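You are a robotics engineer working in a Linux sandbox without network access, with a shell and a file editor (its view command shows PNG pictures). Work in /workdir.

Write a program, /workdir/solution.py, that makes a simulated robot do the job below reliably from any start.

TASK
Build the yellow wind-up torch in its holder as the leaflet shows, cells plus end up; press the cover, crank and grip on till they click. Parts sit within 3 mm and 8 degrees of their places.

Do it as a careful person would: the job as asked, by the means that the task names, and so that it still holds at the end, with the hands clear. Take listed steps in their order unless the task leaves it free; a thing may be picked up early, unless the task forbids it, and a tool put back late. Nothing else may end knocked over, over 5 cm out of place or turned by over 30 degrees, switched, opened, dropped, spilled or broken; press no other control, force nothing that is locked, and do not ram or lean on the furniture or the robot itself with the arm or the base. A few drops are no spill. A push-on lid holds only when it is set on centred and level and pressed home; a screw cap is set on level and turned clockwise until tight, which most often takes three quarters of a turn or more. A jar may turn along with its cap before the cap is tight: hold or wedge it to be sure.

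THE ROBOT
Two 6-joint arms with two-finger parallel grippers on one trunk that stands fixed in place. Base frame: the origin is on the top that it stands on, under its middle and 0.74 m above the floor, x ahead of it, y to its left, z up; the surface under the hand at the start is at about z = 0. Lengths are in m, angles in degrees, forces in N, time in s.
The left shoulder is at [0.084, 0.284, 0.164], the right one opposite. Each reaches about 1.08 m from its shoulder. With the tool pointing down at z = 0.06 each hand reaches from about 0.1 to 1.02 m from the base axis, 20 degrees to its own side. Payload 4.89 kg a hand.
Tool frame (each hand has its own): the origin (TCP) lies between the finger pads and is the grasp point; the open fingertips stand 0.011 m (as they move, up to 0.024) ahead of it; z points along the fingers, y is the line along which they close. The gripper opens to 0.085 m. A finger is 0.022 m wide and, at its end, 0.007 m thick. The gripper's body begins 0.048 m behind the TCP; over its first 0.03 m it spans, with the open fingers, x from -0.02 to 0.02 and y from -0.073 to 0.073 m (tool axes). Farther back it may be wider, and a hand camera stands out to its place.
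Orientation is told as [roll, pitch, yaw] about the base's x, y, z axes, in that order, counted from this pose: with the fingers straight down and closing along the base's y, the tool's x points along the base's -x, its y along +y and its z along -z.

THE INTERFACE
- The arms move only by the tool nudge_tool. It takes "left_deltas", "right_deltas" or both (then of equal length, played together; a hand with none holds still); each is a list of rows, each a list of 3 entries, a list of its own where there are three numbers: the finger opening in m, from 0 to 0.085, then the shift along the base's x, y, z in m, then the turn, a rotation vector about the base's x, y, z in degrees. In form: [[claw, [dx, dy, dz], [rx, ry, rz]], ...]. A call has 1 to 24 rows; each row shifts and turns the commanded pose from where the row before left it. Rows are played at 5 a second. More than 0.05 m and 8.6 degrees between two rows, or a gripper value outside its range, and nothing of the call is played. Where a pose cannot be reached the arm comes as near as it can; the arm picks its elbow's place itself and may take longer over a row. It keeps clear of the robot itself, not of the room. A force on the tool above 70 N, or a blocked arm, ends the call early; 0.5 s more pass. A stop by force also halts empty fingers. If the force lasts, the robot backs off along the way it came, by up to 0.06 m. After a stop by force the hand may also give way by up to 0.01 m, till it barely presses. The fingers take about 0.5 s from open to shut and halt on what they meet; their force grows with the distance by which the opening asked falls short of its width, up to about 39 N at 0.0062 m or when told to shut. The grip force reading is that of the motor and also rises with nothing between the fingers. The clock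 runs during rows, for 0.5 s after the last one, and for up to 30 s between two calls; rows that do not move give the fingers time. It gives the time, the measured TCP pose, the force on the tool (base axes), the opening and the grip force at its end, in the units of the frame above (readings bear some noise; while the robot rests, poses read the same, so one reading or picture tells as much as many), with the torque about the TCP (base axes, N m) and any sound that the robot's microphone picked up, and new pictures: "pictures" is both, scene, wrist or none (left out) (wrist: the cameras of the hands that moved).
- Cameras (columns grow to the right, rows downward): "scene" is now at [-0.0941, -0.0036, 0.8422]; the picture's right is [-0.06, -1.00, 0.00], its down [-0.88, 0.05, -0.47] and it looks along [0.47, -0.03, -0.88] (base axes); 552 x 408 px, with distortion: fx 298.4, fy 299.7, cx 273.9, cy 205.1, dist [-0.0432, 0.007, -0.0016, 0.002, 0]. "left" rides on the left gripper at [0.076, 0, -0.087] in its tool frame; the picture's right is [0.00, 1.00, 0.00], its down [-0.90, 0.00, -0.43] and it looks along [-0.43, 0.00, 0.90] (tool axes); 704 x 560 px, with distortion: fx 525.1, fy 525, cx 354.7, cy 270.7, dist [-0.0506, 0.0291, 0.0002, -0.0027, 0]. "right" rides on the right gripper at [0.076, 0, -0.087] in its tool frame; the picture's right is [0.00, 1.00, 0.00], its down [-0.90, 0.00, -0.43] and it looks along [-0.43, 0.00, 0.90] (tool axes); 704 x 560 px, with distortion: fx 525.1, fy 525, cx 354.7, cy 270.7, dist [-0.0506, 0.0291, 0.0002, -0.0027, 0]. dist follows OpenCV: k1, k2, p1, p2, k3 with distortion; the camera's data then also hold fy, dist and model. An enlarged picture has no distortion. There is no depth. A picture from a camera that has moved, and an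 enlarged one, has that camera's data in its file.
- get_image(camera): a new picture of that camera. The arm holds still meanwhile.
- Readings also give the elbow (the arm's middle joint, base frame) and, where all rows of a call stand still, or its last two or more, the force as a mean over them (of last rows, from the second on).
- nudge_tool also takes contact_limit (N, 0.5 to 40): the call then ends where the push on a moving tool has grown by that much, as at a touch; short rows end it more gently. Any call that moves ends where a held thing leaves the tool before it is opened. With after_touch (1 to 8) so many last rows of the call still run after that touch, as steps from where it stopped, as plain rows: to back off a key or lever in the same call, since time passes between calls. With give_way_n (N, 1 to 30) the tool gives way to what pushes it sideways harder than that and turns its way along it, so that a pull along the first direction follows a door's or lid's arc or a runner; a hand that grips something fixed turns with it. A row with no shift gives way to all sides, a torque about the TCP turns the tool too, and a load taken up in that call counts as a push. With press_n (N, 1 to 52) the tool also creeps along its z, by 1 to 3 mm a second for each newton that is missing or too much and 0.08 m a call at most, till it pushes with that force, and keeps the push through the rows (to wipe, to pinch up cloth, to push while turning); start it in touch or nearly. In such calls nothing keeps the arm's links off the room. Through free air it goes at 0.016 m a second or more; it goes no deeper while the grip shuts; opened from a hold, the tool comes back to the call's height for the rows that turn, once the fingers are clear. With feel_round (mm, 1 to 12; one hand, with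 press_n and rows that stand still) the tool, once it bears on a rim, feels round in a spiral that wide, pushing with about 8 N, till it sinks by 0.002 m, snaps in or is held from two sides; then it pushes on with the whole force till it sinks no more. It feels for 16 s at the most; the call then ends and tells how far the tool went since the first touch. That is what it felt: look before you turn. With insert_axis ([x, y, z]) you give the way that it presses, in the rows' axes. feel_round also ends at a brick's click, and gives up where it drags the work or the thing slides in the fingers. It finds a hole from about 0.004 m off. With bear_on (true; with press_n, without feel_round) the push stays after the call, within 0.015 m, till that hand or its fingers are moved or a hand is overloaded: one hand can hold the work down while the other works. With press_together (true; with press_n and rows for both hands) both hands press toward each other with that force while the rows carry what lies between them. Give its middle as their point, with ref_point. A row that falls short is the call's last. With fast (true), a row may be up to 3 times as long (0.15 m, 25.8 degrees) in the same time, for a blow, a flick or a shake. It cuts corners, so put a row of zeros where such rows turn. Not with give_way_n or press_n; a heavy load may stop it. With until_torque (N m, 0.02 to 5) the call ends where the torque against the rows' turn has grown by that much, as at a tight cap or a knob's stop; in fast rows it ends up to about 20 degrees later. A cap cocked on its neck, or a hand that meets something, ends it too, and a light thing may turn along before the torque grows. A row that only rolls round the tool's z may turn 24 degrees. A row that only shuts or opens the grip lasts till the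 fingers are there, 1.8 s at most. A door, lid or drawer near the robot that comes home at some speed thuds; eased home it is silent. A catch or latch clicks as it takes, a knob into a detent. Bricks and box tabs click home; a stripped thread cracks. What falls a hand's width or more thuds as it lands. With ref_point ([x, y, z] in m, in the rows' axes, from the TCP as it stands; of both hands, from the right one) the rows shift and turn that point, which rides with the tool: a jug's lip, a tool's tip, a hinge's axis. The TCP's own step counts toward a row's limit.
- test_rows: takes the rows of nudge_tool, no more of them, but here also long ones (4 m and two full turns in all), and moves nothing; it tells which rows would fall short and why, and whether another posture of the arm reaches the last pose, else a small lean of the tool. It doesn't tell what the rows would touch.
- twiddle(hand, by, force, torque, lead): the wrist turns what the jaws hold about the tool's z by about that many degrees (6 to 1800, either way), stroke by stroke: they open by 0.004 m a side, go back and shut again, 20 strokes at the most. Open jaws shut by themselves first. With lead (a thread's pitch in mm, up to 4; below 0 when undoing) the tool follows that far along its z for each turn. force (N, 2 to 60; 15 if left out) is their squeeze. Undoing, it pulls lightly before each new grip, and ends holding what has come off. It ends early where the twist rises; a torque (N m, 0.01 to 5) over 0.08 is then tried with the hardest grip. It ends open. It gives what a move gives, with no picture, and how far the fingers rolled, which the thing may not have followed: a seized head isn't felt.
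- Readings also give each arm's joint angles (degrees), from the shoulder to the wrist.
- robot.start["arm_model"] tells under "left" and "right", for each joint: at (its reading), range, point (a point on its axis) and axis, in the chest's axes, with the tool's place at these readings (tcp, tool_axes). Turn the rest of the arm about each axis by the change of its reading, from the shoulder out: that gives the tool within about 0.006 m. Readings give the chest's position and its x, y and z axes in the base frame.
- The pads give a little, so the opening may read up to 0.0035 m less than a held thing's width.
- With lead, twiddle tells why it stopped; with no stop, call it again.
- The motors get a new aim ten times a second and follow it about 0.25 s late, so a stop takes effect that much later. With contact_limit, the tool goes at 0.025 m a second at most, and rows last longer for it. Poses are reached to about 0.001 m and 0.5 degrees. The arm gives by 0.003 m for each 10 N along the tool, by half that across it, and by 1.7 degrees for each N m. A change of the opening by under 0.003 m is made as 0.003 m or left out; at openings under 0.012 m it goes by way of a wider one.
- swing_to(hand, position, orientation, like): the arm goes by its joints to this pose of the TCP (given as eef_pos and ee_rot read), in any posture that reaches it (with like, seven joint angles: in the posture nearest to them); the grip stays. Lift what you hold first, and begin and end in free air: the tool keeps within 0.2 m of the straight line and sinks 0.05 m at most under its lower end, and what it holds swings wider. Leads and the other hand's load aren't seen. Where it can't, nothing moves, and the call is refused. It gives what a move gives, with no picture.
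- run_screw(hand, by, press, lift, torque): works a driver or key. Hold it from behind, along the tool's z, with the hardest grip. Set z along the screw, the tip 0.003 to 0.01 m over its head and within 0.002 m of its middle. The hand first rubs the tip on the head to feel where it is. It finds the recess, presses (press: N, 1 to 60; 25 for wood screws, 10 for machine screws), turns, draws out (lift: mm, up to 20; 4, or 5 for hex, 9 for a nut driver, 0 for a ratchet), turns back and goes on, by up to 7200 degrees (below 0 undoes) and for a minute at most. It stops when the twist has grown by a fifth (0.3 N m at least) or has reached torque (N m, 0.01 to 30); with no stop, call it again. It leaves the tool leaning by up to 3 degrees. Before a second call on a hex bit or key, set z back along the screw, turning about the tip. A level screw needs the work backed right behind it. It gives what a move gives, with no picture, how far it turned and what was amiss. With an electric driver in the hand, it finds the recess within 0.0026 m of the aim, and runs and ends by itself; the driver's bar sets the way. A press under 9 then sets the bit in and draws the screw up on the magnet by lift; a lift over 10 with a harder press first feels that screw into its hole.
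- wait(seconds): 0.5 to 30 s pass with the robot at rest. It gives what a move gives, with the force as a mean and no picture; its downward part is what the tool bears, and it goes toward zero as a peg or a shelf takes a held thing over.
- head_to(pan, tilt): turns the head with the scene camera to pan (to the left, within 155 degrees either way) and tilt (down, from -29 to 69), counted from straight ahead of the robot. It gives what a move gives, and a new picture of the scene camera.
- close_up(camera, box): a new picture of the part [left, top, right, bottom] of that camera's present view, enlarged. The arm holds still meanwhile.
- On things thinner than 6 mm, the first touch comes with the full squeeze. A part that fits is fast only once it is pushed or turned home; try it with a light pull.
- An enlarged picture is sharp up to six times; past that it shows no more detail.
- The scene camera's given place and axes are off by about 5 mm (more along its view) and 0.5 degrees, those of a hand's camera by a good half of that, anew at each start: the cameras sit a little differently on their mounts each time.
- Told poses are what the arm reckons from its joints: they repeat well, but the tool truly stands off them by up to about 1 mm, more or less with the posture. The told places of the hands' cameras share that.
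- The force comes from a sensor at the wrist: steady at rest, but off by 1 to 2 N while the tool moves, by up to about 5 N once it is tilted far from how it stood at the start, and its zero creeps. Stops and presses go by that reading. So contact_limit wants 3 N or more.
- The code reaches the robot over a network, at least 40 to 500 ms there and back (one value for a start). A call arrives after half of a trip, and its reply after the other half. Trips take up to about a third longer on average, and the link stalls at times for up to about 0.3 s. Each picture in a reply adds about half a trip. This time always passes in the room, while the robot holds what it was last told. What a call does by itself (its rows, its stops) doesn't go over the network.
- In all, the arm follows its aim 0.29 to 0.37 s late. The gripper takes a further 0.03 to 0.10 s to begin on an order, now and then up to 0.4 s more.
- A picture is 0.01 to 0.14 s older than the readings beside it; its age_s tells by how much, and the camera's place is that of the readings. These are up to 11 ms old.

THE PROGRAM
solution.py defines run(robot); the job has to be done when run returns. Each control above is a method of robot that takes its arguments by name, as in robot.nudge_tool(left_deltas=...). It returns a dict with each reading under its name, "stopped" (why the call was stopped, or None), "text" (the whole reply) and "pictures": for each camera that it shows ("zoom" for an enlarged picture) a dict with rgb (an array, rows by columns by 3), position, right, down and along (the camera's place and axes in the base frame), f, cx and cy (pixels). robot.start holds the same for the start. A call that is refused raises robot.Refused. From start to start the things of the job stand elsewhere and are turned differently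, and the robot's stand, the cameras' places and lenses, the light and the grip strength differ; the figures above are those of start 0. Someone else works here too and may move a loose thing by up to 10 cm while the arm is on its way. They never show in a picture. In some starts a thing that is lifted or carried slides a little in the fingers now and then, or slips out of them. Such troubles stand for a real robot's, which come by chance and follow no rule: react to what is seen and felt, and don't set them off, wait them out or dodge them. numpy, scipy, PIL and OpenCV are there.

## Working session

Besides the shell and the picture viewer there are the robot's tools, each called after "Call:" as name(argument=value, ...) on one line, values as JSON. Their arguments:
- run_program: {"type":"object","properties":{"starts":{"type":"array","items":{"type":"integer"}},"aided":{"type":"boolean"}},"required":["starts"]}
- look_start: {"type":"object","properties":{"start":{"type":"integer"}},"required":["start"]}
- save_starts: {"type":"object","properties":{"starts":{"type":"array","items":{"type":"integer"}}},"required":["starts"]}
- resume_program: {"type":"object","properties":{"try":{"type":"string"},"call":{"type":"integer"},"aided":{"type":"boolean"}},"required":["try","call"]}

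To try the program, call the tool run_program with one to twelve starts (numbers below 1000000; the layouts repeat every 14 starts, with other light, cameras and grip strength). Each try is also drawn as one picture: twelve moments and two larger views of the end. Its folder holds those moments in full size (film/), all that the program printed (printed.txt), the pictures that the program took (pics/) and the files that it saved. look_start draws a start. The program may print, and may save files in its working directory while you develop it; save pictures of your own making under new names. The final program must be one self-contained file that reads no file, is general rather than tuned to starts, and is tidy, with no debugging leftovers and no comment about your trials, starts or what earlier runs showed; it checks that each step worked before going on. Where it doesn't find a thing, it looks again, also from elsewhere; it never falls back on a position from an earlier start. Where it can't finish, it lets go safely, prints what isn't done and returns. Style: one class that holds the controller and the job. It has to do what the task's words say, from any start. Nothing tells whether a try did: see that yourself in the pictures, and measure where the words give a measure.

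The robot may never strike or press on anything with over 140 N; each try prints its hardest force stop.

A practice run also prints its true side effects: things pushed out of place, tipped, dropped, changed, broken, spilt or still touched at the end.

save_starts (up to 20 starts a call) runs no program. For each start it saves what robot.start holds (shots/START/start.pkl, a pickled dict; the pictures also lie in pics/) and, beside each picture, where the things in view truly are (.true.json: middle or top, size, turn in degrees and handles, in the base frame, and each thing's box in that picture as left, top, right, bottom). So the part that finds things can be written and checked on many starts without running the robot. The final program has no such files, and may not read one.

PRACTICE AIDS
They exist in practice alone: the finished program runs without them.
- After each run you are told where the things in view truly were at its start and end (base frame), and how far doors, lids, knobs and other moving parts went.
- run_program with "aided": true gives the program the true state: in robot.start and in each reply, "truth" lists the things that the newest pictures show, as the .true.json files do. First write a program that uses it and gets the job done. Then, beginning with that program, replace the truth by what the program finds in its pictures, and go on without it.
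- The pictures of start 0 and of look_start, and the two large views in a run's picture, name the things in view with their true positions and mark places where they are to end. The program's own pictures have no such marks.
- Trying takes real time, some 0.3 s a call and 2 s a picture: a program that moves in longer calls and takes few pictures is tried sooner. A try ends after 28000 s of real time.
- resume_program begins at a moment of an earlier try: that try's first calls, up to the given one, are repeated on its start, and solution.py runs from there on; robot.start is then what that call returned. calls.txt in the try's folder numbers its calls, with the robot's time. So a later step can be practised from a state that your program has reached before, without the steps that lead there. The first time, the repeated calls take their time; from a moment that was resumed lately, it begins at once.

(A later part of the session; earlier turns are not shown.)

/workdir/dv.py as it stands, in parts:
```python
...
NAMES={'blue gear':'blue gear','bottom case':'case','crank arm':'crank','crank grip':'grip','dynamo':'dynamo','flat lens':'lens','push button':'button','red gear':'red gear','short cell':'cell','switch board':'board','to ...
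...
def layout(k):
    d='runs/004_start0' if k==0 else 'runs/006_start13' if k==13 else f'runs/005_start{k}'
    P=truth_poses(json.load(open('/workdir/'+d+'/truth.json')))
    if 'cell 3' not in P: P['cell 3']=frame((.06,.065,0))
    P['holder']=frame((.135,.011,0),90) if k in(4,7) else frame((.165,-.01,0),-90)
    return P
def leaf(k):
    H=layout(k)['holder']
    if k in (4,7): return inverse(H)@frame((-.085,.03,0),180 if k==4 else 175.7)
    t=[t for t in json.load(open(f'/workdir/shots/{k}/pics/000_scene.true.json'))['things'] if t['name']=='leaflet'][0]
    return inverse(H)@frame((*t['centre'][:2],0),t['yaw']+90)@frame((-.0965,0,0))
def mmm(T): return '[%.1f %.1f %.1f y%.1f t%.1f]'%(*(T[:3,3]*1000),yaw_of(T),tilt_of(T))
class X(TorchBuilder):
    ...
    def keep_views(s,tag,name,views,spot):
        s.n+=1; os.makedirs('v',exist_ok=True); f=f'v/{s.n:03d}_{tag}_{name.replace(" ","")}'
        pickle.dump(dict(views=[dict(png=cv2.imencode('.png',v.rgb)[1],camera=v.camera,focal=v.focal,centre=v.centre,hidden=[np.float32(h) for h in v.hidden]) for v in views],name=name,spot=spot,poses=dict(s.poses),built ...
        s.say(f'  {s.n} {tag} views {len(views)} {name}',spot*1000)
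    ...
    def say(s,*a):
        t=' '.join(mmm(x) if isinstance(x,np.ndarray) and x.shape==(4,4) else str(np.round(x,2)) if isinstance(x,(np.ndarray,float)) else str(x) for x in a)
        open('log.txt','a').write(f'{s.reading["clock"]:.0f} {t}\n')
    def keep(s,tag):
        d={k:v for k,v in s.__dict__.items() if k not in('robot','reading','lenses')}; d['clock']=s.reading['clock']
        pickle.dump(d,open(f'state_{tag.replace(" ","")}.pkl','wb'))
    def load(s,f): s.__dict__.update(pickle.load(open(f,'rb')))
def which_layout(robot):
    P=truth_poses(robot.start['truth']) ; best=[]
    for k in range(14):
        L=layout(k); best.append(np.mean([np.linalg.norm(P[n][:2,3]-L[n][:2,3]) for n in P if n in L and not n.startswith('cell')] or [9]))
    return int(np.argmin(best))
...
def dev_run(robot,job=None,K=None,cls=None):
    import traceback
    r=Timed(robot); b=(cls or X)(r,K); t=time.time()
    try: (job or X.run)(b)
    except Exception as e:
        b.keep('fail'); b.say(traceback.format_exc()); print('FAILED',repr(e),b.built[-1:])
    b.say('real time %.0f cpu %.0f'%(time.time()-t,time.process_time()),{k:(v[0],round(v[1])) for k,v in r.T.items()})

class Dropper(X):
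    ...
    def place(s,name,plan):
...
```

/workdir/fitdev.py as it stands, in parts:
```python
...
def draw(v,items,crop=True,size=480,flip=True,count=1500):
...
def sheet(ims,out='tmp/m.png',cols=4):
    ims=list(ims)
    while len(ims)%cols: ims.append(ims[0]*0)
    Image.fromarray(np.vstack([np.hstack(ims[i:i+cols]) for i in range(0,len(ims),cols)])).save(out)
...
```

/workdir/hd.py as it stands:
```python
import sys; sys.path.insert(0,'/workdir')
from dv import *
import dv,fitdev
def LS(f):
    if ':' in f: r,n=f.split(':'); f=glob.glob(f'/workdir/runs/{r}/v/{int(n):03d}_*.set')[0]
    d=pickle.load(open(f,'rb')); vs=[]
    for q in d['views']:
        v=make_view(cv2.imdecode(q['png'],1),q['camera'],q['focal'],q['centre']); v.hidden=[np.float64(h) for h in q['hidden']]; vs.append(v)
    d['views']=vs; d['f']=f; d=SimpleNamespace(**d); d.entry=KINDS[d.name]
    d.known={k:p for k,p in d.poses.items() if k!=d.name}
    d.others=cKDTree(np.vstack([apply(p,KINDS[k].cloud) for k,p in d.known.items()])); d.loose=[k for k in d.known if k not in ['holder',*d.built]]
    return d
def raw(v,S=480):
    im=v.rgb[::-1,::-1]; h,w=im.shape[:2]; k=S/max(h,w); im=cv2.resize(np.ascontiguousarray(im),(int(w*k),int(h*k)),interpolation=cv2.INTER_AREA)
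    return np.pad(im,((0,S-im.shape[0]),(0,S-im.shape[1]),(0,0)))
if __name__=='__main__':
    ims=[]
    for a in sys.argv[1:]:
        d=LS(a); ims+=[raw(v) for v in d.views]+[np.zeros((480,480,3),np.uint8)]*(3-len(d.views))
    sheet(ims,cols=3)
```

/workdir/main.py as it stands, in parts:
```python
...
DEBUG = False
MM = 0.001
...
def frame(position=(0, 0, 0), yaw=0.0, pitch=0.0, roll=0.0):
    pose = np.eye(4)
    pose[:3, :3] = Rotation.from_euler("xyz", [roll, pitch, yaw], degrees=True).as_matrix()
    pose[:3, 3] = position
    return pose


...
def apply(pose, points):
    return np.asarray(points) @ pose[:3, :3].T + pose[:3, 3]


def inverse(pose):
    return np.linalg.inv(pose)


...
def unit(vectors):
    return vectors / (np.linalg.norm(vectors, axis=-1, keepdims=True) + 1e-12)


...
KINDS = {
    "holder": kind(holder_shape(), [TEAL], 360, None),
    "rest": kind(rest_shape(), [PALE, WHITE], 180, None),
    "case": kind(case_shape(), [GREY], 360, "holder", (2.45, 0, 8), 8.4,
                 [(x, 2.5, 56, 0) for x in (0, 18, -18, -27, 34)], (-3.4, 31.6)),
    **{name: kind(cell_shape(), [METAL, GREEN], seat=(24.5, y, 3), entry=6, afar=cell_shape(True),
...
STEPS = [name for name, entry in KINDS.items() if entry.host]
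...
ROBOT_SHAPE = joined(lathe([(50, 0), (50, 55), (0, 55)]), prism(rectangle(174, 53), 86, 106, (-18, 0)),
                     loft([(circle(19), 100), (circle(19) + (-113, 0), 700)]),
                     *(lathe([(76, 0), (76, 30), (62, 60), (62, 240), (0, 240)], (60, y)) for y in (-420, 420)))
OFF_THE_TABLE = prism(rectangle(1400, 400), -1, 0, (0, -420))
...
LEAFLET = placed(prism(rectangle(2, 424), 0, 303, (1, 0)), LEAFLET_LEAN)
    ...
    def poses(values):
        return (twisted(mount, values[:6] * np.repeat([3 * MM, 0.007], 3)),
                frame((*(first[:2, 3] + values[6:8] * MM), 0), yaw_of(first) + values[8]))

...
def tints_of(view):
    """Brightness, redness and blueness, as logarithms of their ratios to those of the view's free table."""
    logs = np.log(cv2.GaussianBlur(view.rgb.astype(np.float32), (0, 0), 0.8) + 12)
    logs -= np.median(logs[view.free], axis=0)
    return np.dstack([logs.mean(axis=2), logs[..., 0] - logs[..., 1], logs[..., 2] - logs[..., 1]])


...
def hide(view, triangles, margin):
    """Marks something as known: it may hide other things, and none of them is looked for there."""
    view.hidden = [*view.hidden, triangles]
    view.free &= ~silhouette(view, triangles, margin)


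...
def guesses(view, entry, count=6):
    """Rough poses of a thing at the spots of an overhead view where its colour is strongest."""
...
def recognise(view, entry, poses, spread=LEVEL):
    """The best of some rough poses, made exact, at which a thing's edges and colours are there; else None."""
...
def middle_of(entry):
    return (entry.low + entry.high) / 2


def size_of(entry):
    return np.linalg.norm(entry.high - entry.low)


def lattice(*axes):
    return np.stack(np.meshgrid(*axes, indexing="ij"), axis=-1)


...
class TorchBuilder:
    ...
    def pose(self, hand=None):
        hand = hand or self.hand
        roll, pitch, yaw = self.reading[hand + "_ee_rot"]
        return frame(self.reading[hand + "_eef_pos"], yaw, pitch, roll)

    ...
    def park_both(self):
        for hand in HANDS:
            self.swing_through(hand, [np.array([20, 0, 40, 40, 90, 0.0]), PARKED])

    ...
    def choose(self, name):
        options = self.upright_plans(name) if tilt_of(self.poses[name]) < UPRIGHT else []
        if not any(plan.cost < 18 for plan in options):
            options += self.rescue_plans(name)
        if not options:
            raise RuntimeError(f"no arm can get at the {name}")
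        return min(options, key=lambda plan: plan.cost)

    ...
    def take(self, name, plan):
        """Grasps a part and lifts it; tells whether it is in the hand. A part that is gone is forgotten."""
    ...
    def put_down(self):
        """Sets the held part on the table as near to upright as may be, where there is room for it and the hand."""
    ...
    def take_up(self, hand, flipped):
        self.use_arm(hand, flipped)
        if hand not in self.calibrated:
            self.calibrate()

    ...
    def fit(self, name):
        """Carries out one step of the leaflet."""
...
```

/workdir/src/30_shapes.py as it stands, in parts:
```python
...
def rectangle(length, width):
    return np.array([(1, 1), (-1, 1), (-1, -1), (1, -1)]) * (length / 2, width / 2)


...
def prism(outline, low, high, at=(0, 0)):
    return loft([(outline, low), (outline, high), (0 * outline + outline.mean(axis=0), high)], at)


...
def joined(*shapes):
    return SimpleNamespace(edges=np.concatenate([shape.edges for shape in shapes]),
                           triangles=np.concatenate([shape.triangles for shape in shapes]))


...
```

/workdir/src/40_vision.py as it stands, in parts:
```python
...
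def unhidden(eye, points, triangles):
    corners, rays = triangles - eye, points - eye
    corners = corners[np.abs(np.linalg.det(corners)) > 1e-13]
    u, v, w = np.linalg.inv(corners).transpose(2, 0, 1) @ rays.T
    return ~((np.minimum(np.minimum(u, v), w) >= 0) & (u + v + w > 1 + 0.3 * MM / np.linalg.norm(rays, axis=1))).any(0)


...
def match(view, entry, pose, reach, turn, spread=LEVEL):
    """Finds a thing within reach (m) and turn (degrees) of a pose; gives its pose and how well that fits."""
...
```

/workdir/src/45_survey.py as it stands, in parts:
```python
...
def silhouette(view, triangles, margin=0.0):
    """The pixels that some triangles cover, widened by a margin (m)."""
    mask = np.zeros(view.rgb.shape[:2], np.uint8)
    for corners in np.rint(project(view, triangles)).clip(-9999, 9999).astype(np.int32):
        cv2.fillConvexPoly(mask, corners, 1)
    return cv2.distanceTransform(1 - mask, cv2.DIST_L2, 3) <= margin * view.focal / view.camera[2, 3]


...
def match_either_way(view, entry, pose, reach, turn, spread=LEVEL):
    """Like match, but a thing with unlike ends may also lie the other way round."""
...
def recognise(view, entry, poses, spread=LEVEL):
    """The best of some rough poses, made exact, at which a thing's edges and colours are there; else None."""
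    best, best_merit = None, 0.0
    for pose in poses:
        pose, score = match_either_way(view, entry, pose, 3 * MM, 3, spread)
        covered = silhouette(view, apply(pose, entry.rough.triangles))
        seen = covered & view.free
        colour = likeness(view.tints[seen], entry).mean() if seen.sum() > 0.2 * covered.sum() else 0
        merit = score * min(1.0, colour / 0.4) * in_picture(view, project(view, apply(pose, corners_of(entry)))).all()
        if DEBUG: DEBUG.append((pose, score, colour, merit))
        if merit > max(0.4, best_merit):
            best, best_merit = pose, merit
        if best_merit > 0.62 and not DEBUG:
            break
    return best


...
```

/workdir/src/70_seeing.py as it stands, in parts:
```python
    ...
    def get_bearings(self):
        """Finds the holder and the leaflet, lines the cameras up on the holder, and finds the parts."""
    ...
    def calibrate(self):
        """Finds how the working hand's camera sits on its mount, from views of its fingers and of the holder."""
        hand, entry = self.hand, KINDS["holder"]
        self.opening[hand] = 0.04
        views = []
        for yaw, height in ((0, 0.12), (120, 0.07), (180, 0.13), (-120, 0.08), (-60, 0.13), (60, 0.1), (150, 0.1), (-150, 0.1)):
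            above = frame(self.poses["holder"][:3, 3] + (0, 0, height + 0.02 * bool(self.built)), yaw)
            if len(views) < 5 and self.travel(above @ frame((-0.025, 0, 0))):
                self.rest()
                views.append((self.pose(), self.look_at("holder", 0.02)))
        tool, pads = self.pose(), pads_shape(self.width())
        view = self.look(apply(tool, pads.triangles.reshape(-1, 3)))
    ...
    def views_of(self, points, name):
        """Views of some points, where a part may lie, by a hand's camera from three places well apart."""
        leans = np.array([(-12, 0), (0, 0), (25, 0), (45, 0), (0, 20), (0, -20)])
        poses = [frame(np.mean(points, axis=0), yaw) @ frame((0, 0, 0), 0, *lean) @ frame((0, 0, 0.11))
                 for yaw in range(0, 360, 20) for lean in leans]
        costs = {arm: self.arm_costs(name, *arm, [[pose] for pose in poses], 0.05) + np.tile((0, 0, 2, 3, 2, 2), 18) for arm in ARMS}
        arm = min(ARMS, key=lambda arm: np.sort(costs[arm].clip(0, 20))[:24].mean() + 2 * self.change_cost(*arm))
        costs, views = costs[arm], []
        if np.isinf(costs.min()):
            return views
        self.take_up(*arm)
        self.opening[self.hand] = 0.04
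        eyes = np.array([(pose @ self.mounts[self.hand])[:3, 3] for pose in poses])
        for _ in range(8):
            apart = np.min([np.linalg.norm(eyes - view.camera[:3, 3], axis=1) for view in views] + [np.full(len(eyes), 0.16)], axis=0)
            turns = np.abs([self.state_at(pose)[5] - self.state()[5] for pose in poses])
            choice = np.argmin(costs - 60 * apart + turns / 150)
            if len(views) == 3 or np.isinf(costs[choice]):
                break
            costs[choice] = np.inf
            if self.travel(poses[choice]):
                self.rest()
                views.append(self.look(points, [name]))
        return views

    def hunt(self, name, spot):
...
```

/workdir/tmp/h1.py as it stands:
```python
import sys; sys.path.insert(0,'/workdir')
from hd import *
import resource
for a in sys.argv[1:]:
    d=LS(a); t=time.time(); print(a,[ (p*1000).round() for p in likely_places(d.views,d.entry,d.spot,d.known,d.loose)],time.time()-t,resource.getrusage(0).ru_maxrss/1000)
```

View /workdir/tmp/m.png

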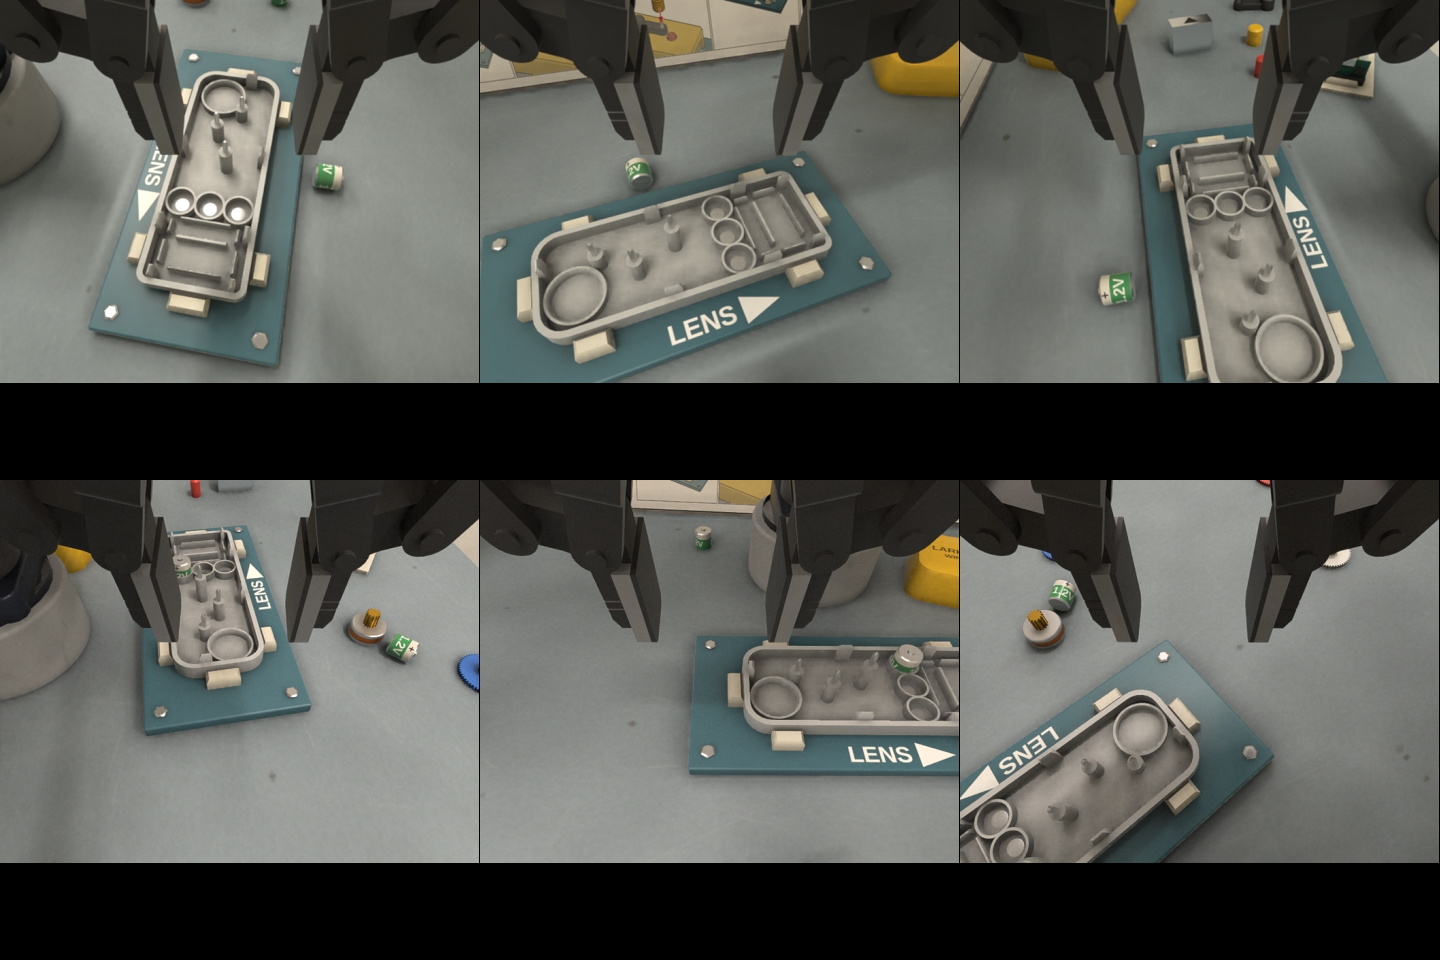

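```bash
cd /workdir && python - <<'E'
def sub(f,a,b,n=1):
    s=open(f).read(); assert s.count(a)>=1,(f,a); open(f,'w').write(s.replace(a,b,n))
sub('src/40_vision.py','''    corners, rays = triangles - eye, points - eye
    corners = corners[np.abs(np.linalg.det(corners)) > 1e-13]
    u, v, w = np.linalg.inv(corners).transpose(2, 0, 1) @ rays.T
    return ~((np.minimum(np.minimum(u, v), w) >= 0) & (u + v + w > 1 + 0.3 * MM / np.linalg.norm(rays, axis=1))).any(0)
''','''    """Tells for each point whether no triangle lies between it and the eye."""
    corners, result = triangles - eye, [np.zeros(0, bool)]
    sides = np.cross(np.roll(corners, -1, axis=1), np.roll(corners, -2, axis=1))
    volumes = (sides[:, 0] * corners[:, 0]).sum(axis=1)
    solid = np.abs(volumes) > 1e-13
    sides, bearings = (sides[solid] / volumes[solid, None, None]).transpose(1, 0, 2), unit(corners[solid])
    middles = unit(bearings.sum(axis=1))
    widths = np.linalg.norm(bearings - middles[:, None], axis=2).max(axis=1)
    for first in range(0, len(points), 128):
        rays = points[first:first + 128] - eye
        middle = unit(rays.mean(axis=0))
        near = np.linalg.norm(middles - middle, axis=1) < widths + np.linalg.norm(unit(rays) - middle, axis=1).max()
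        u, v, w = sides[:, near] @ rays.T
        behind = u + v + w > 1 + 0.3 * MM / np.linalg.norm(rays, axis=1)
        result.append(~((np.minimum(np.minimum(u, v), w) >= 0) & behind).any(axis=0))
    return np.concatenate(result)
''')
E
sh build.sh; cat > tmp/s4.py <<'E'
import sys; sys.path.insert(0,'/workdir')
from dv import *
import fitdev
from tmp.s3 import PV
ims=[]
for r,n in (('027_start47',6),('027_start53',6),('027_start42',6)):
    f=glob.glob(f'runs/{r}/v/{n:03d}_stock.pkl')[0]; k=int(r.split('start')[1])%14; v,d=PV(f)
    v.free=np.ones(v.rgb.shape[:2],bool); v.tints=tints_of(v); H=d['poses']['holder']; L=layout(k)
    hide(v,ROBOT_SHAPE.triangles,.004); hide(v,apply(H@leaf(k),LEAFLET.triangles),.008); hide(v,apply(H,OFF_THE_TABLE.triangles),0); hide(v,apply(H,KINDS['holder'].rough.triangles),.002)
    hide(v,apply(d['poses']['cover'],KINDS['cover'].rough.triangles),.002)
    E=KINDS['case']; fitdev.DEBUG=[1]
    G=list(guesses(v,E)); print(r,'true',mmm(L['case'])); print([mmm(g) for g in G])
    recognise(v,E,G[:2]+[L['case']])
    for x in fitdev.DEBUG[1:]: print('  ',[mmm(y) if isinstance(y,np.ndarray) else y if isinstance(y,str) else round(float(y),2) for y in x])
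    ims.append(draw(v,[(E.shape,match(v,E,L['case'],.005,3)[0])],flip=False,count=500))
sheet(ims,cols=3)
E
OMP_NUM_THREADS=1 python tmp/s4.py; OMP_NUM_THREADS=1 timeout 200 python tmp/h1.py 027_start46:31
```

```text
027_start47 true [260.0 199.0 0.0 y-99.0 t0.0]
['[256.3 193.1 0.0 y-101.9 t0.0]', '[27.9 -144.3 0.0 y91.7 t0.0]', '[47.0 90.9 0.0 y-127.3 t0.0]', '[467.9 467.4 0.0 y96.8 t0.0]', '[170.6 -182.0 -0.0 y-101.9 t0.0]']
   ['ways', 0.39, 0.38]
   ['[256.5 192.6 0.0 y-99.0 t0.0]', 0.39, 0.82, 0.39]
   ['ways', 0.18, 0.19]
   ['[28.8 -144.3 -0.0 y-86.1 t0.0]', 0.19, 0.5, 0.19]
   ['ways', 0.67, 0.35]
   ['[260.8 198.9 0.0 y-98.9 t0.0]', 0.67, 0.85, 0.67]
027_start53 true [277.0 244.0 0.0 y-76.0 t0.0]
['[275.1 236.4 -0.0 y-76.4 t0.0]', '[30.3 -99.5 0.0 y-96.8 t0.0]', '[50.9 228.2 -0.0 y175.7 t0.0]', '[160.5 -260.2 -0.0 y101.9 t0.0]', '[117.2 129.2 -0.0 y-17.8 t0.0]', '[467.1 478.8 -0.0 y96.8 t0.0]']
   ['ways', 0.4, 0.36]
   ['[274.9 239.6 0.0 y-75.7 t0.0]', 0.4, 0.8, 0.4]
   ['ways', 0.2, 0.14]
   ['[29.7 -98.5 -0.0 y-96.6 t0.0]', 0.2, 0.49, 0.2]
   ['ways', 0.65, 0.36]
   ['[277.2 243.4 -0.0 y-75.6 t0.0]', 0.65, 0.83, 0.65]
027_start42 true [267.0 268.0 0.0 y-87.0 t0.0]
['[263.3 262.8 -0.0 y-86.6 t0.0]', '[13.0 -177.8 -0.0 y112.0 t0.0]', '[211.7 -259.0 -0.0 y-2.5 t0.0]', '[470.1 486.1 -0.0 y96.8 t0.0]', '[66.0 -338.5 -0.0 y71.3 t0.0]']
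   ['ways', 0.41, 0.34]
   ['[264.4 265.3 0.0 y-87.1 t0.0]', 0.41, 0.79, 0.41]
   ['ways', 0.16, 0.12]
   ['[12.8 -177.9 0.0 y110.8 t0.0]', 0.16, 0.5, 0.16]
   ['ways', 0.63, 0.34]
   ['[267.6 268.5 -0.0 y-86.8 t0.0]', 0.63, 0.83, 0.63]
027_start46:31 [array([173.,  17.,   7.]), array([164., -37.,  13.]), array([140., -25.,  25.]), array([164.,  65.,  16.])] 0.8087174892425537 216.084
```

```bash
cd /workdir && python - <<'E'
def sub(f,a,b,n=1):
    s=open(f).read(); assert s.count(a)>=1,(f,a); open(f,'w').write(s.replace(a,b,n))
sub('src/45_survey.py','match_either_way(view, entry, pose, 3 * MM, 3, spread)','match_either_way(view, entry, pose, (11 if entry.large else 3) * MM, 3, spread)')
sub('src/70_seeing.py','''frame((0, 0, 0), 0, *lean) @ frame((0, 0, 0.11))''','''frame((0, 0, 0), 0, *lean) @ frame((0.03, 0, 0.11))''')
sub('src/70_seeing.py','''                views.append(self.look(points, [name]))
''','''                views.append(self.look(points, [name]))
                views[-1].hidden[0] = apply(self.pose(), BEHIND_FINGERS.triangles)
''')
s=open('src/30_shapes.py').read()
s=s.rstrip('\n')+'''


BEHIND_FINGERS = joined(prism(rectangle(70, 160), -23, -22, (48, 0)),
                        *(prism(rectangle(30, 16), -23, 40, (3, side * 27)) for side in (-1, 1)))
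'''
open('src/30_shapes.py','w').write(s)
open('dv.py','a').write('''
class Collector(Dropper):
    def collect(s,name):
        for _ in range(3):
            if name not in s.poses: return
            plan=s.choose(name); s.take_up(*plan.arm)
            if plan.goal is None or not s.take(name,plan): return
            plan.seating=True; s.which=None; s.place(name,plan); break
        if s.held: s.put_down(); return
        E=KINDS[name]; spot=apply(s.last_seen[name],middle_of(E))*(1,1,0); s.last_truth=None
        seen=[]
        orig=s.look
        def look(*a):
            v=orig(*a); seen.extend(s.robot.get_image(camera=s.hand).get('truth') or []); return v
        s.look=look
        views=s.views_of(spot+lattice((-.2,.2),(-.2,.2),(0,)).reshape(-1,3),name); del s.look
        c=[t for t in seen if NAMES.get(t['name'])==(name[:4] if name[:4]=='cell' else name)]
        c=[t for t in c if all(np.linalg.norm(apply(p,middle_of(KINDS[o]))-t['centre'])>.006 for o,p in s.poses.items() if o[:4]==name[:4]) and all(np.linalg.norm(np.array(t['centre'])-g)>.006 for g in s.gone)]
        s.last_truth=dict(me=c[-1] if c else None,gone=list(s.gone)); s.keep_views('wide',name,views,spot); s.say('truth',c[-1:] )
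        if c:
            s.gone.append(np.array(c[-1]['centre'])); place=np.array(c[-1]['centre'])+s.random.normal(0,.002,3)
            s.keep_views('close',name,s.views_of(place+.7*size_of(E)*np.vstack([np.eye(3),-np.eye(3)]),name),place); s.keep('seen'+name)
''')
E
sh build.sh; cat > tmp/col_sol.py <<'F'
import sys; sys.path.insert(0,'/workdir')
from dv import *
def job(s):
    k=which_layout(s.robot); s.seed=k+100; s.which=[]; s.gone=[]
    j=[1,12,4,13,2,6,8,3,9,10,7,11,5,14][k]; s.say('layout',k,j)
    s.park_both(); s.get_bearings()
    for name in STEPS[:j]: s.keep(name); s.fit(name)
    rest=STEPS[j+1:]; rng=np.random.default_rng(k); names=[STEPS[j]]+[rest[i] for i in rng.permutation(len(rest))[:5]]
    for name in sorted(names,key=lambda n:n=='cover'):
        try: s.collect(name)
        except RuntimeError as e: s.say('ERR',e)
def run(robot): dev_run(robot,job,cls=Collector)
F
cp tmp/col_sol.py solution.py
cat > tmp/h2.py <<'E'
import sys; sys.path.insert(0,'/workdir')
from hd import *
d=LS('027_start49:31'); ims=[]
for v in d.views:
    tool=v.camera@inverse(pickle.load(open('runs/027_start49/state_lostcell2.pkl','rb'))['mounts']['right'])
    m=silhouette(v,apply(tool,BEHIND_FINGERS.triangles)); v.rgb=v.rgb.copy(); v.rgb[m]=v.rgb[m]//2+(100,0,0); ims.append(raw(v))
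sheet(ims,cols=3)
E
python tmp/h2.py; OMP_NUM_THREADS=1 python tmp/s4.py | grep -v ways | cut -c1-100; python - <<'E'
import pickle,json
print(json.load(open('/workdir/shots/0/pics/000_scene.true.json'))['things'][0])
E
```

```text
027_start47 true [260.0 199.0 0.0 y-99.0 t0.0]
['[256.3 193.1 0.0 y-101.9 t0.0]', '[27.9 -144.3 0.0 y91.7 t0.0]', '[47.0 90.9 0.0 y-127.3 t0.0]', '
   ['[260.8 198.9 0.0 y-98.9 t0.0]', 0.68, 0.85, 0.68]
   ['[31.7 -140.1 -0.0 y94.2 t0.0]', 0.2, 0.49, 0.2]
   ['[260.8 198.9 0.0 y-98.9 t0.0]', 0.67, 0.85, 0.67]
027_start53 true [277.0 244.0 0.0 y-76.0 t0.0]
['[275.1 236.4 -0.0 y-76.4 t0.0]', '[30.3 -99.5 0.0 y-96.8 t0.0]', '[50.9 228.2 -0.0 y175.7 t0.0]', 
   ['[277.2 243.4 -0.0 y-75.6 t0.0]', 0.65, 0.83, 0.65]
   ['[29.7 -98.5 -0.0 y-96.6 t0.0]', 0.2, 0.49, 0.2]
   ['[277.2 243.4 -0.0 y-75.6 t0.0]', 0.65, 0.83, 0.65]
027_start42 true [267.0 268.0 0.0 y-87.0 t0.0]
['[263.3 262.8 -0.0 y-86.6 t0.0]', '[13.0 -177.8 -0.0 y112.0 t0.0]', '[211.7 -259.0 -0.0 y-2.5 t0.0]
   ['[267.5 268.5 0.0 y-86.8 t0.0]', 0.63, 0.83, 0.63]
   ['[12.8 -177.9 0.0 y110.8 t0.0]', 0.16, 0.5, 0.16]
   ['[267.6 268.5 -0.0 y-86.8 t0.0]', 0.63, 0.83, 0.63]
{'name': 'bottom case', 'centre': [0.267, 0.268, 0.016], 'size': [0.145, 0.056, 0.032], 'yaw': -87.0, 'tilt': 0, 'foot_top_z': [0.0, 0.032], 'box': [151, 225, 201, 247]}
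```

```bash
cd /workdir && python tmp/h2.py
```

```text
(no output)
```

View /workdir/tmp/m.png

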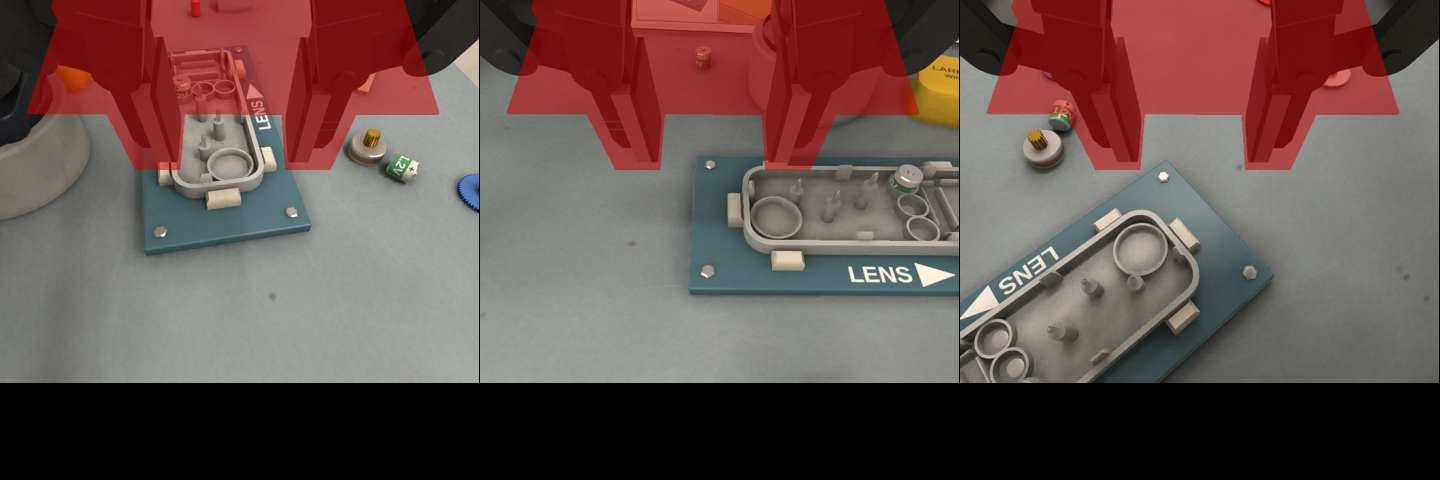

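```bash
cd /workdir && python - <<'E'
s=open('src/30_shapes.py').read()
a=s.index('BEHIND_FINGERS')
s=s[:a]+'''# What the gripper hides from its own camera at the viewing opening.
VIEWING_OPENING = 0.04
GRIPPER_SHAPE = joined(*(prism(rectangle(length, width), -23, top, (x, side * y)) for side in (-1, 1)
                         for length, width, top, x, y in ((70, 110, -22, 48, 75), (30, 16, 40, 3, 27))))
'''
open('src/30_shapes.py','w').write(s)
s=open('src/70_seeing.py').read().replace('BEHIND_FINGERS','GRIPPER_SHAPE').replace("self.opening[self.hand] = 0.04\n        eyes","self.opening[self.hand] = VIEWING_OPENING\n        eyes").replace("self.opening[hand] = 0.04","self.opening[hand] = VIEWING_OPENING")
open('src/70_seeing.py','w').write(s)
E
sh build.sh; python -c "import dv"; cp tmp/col_sol.py solution.py
```

```text
(no output)
```

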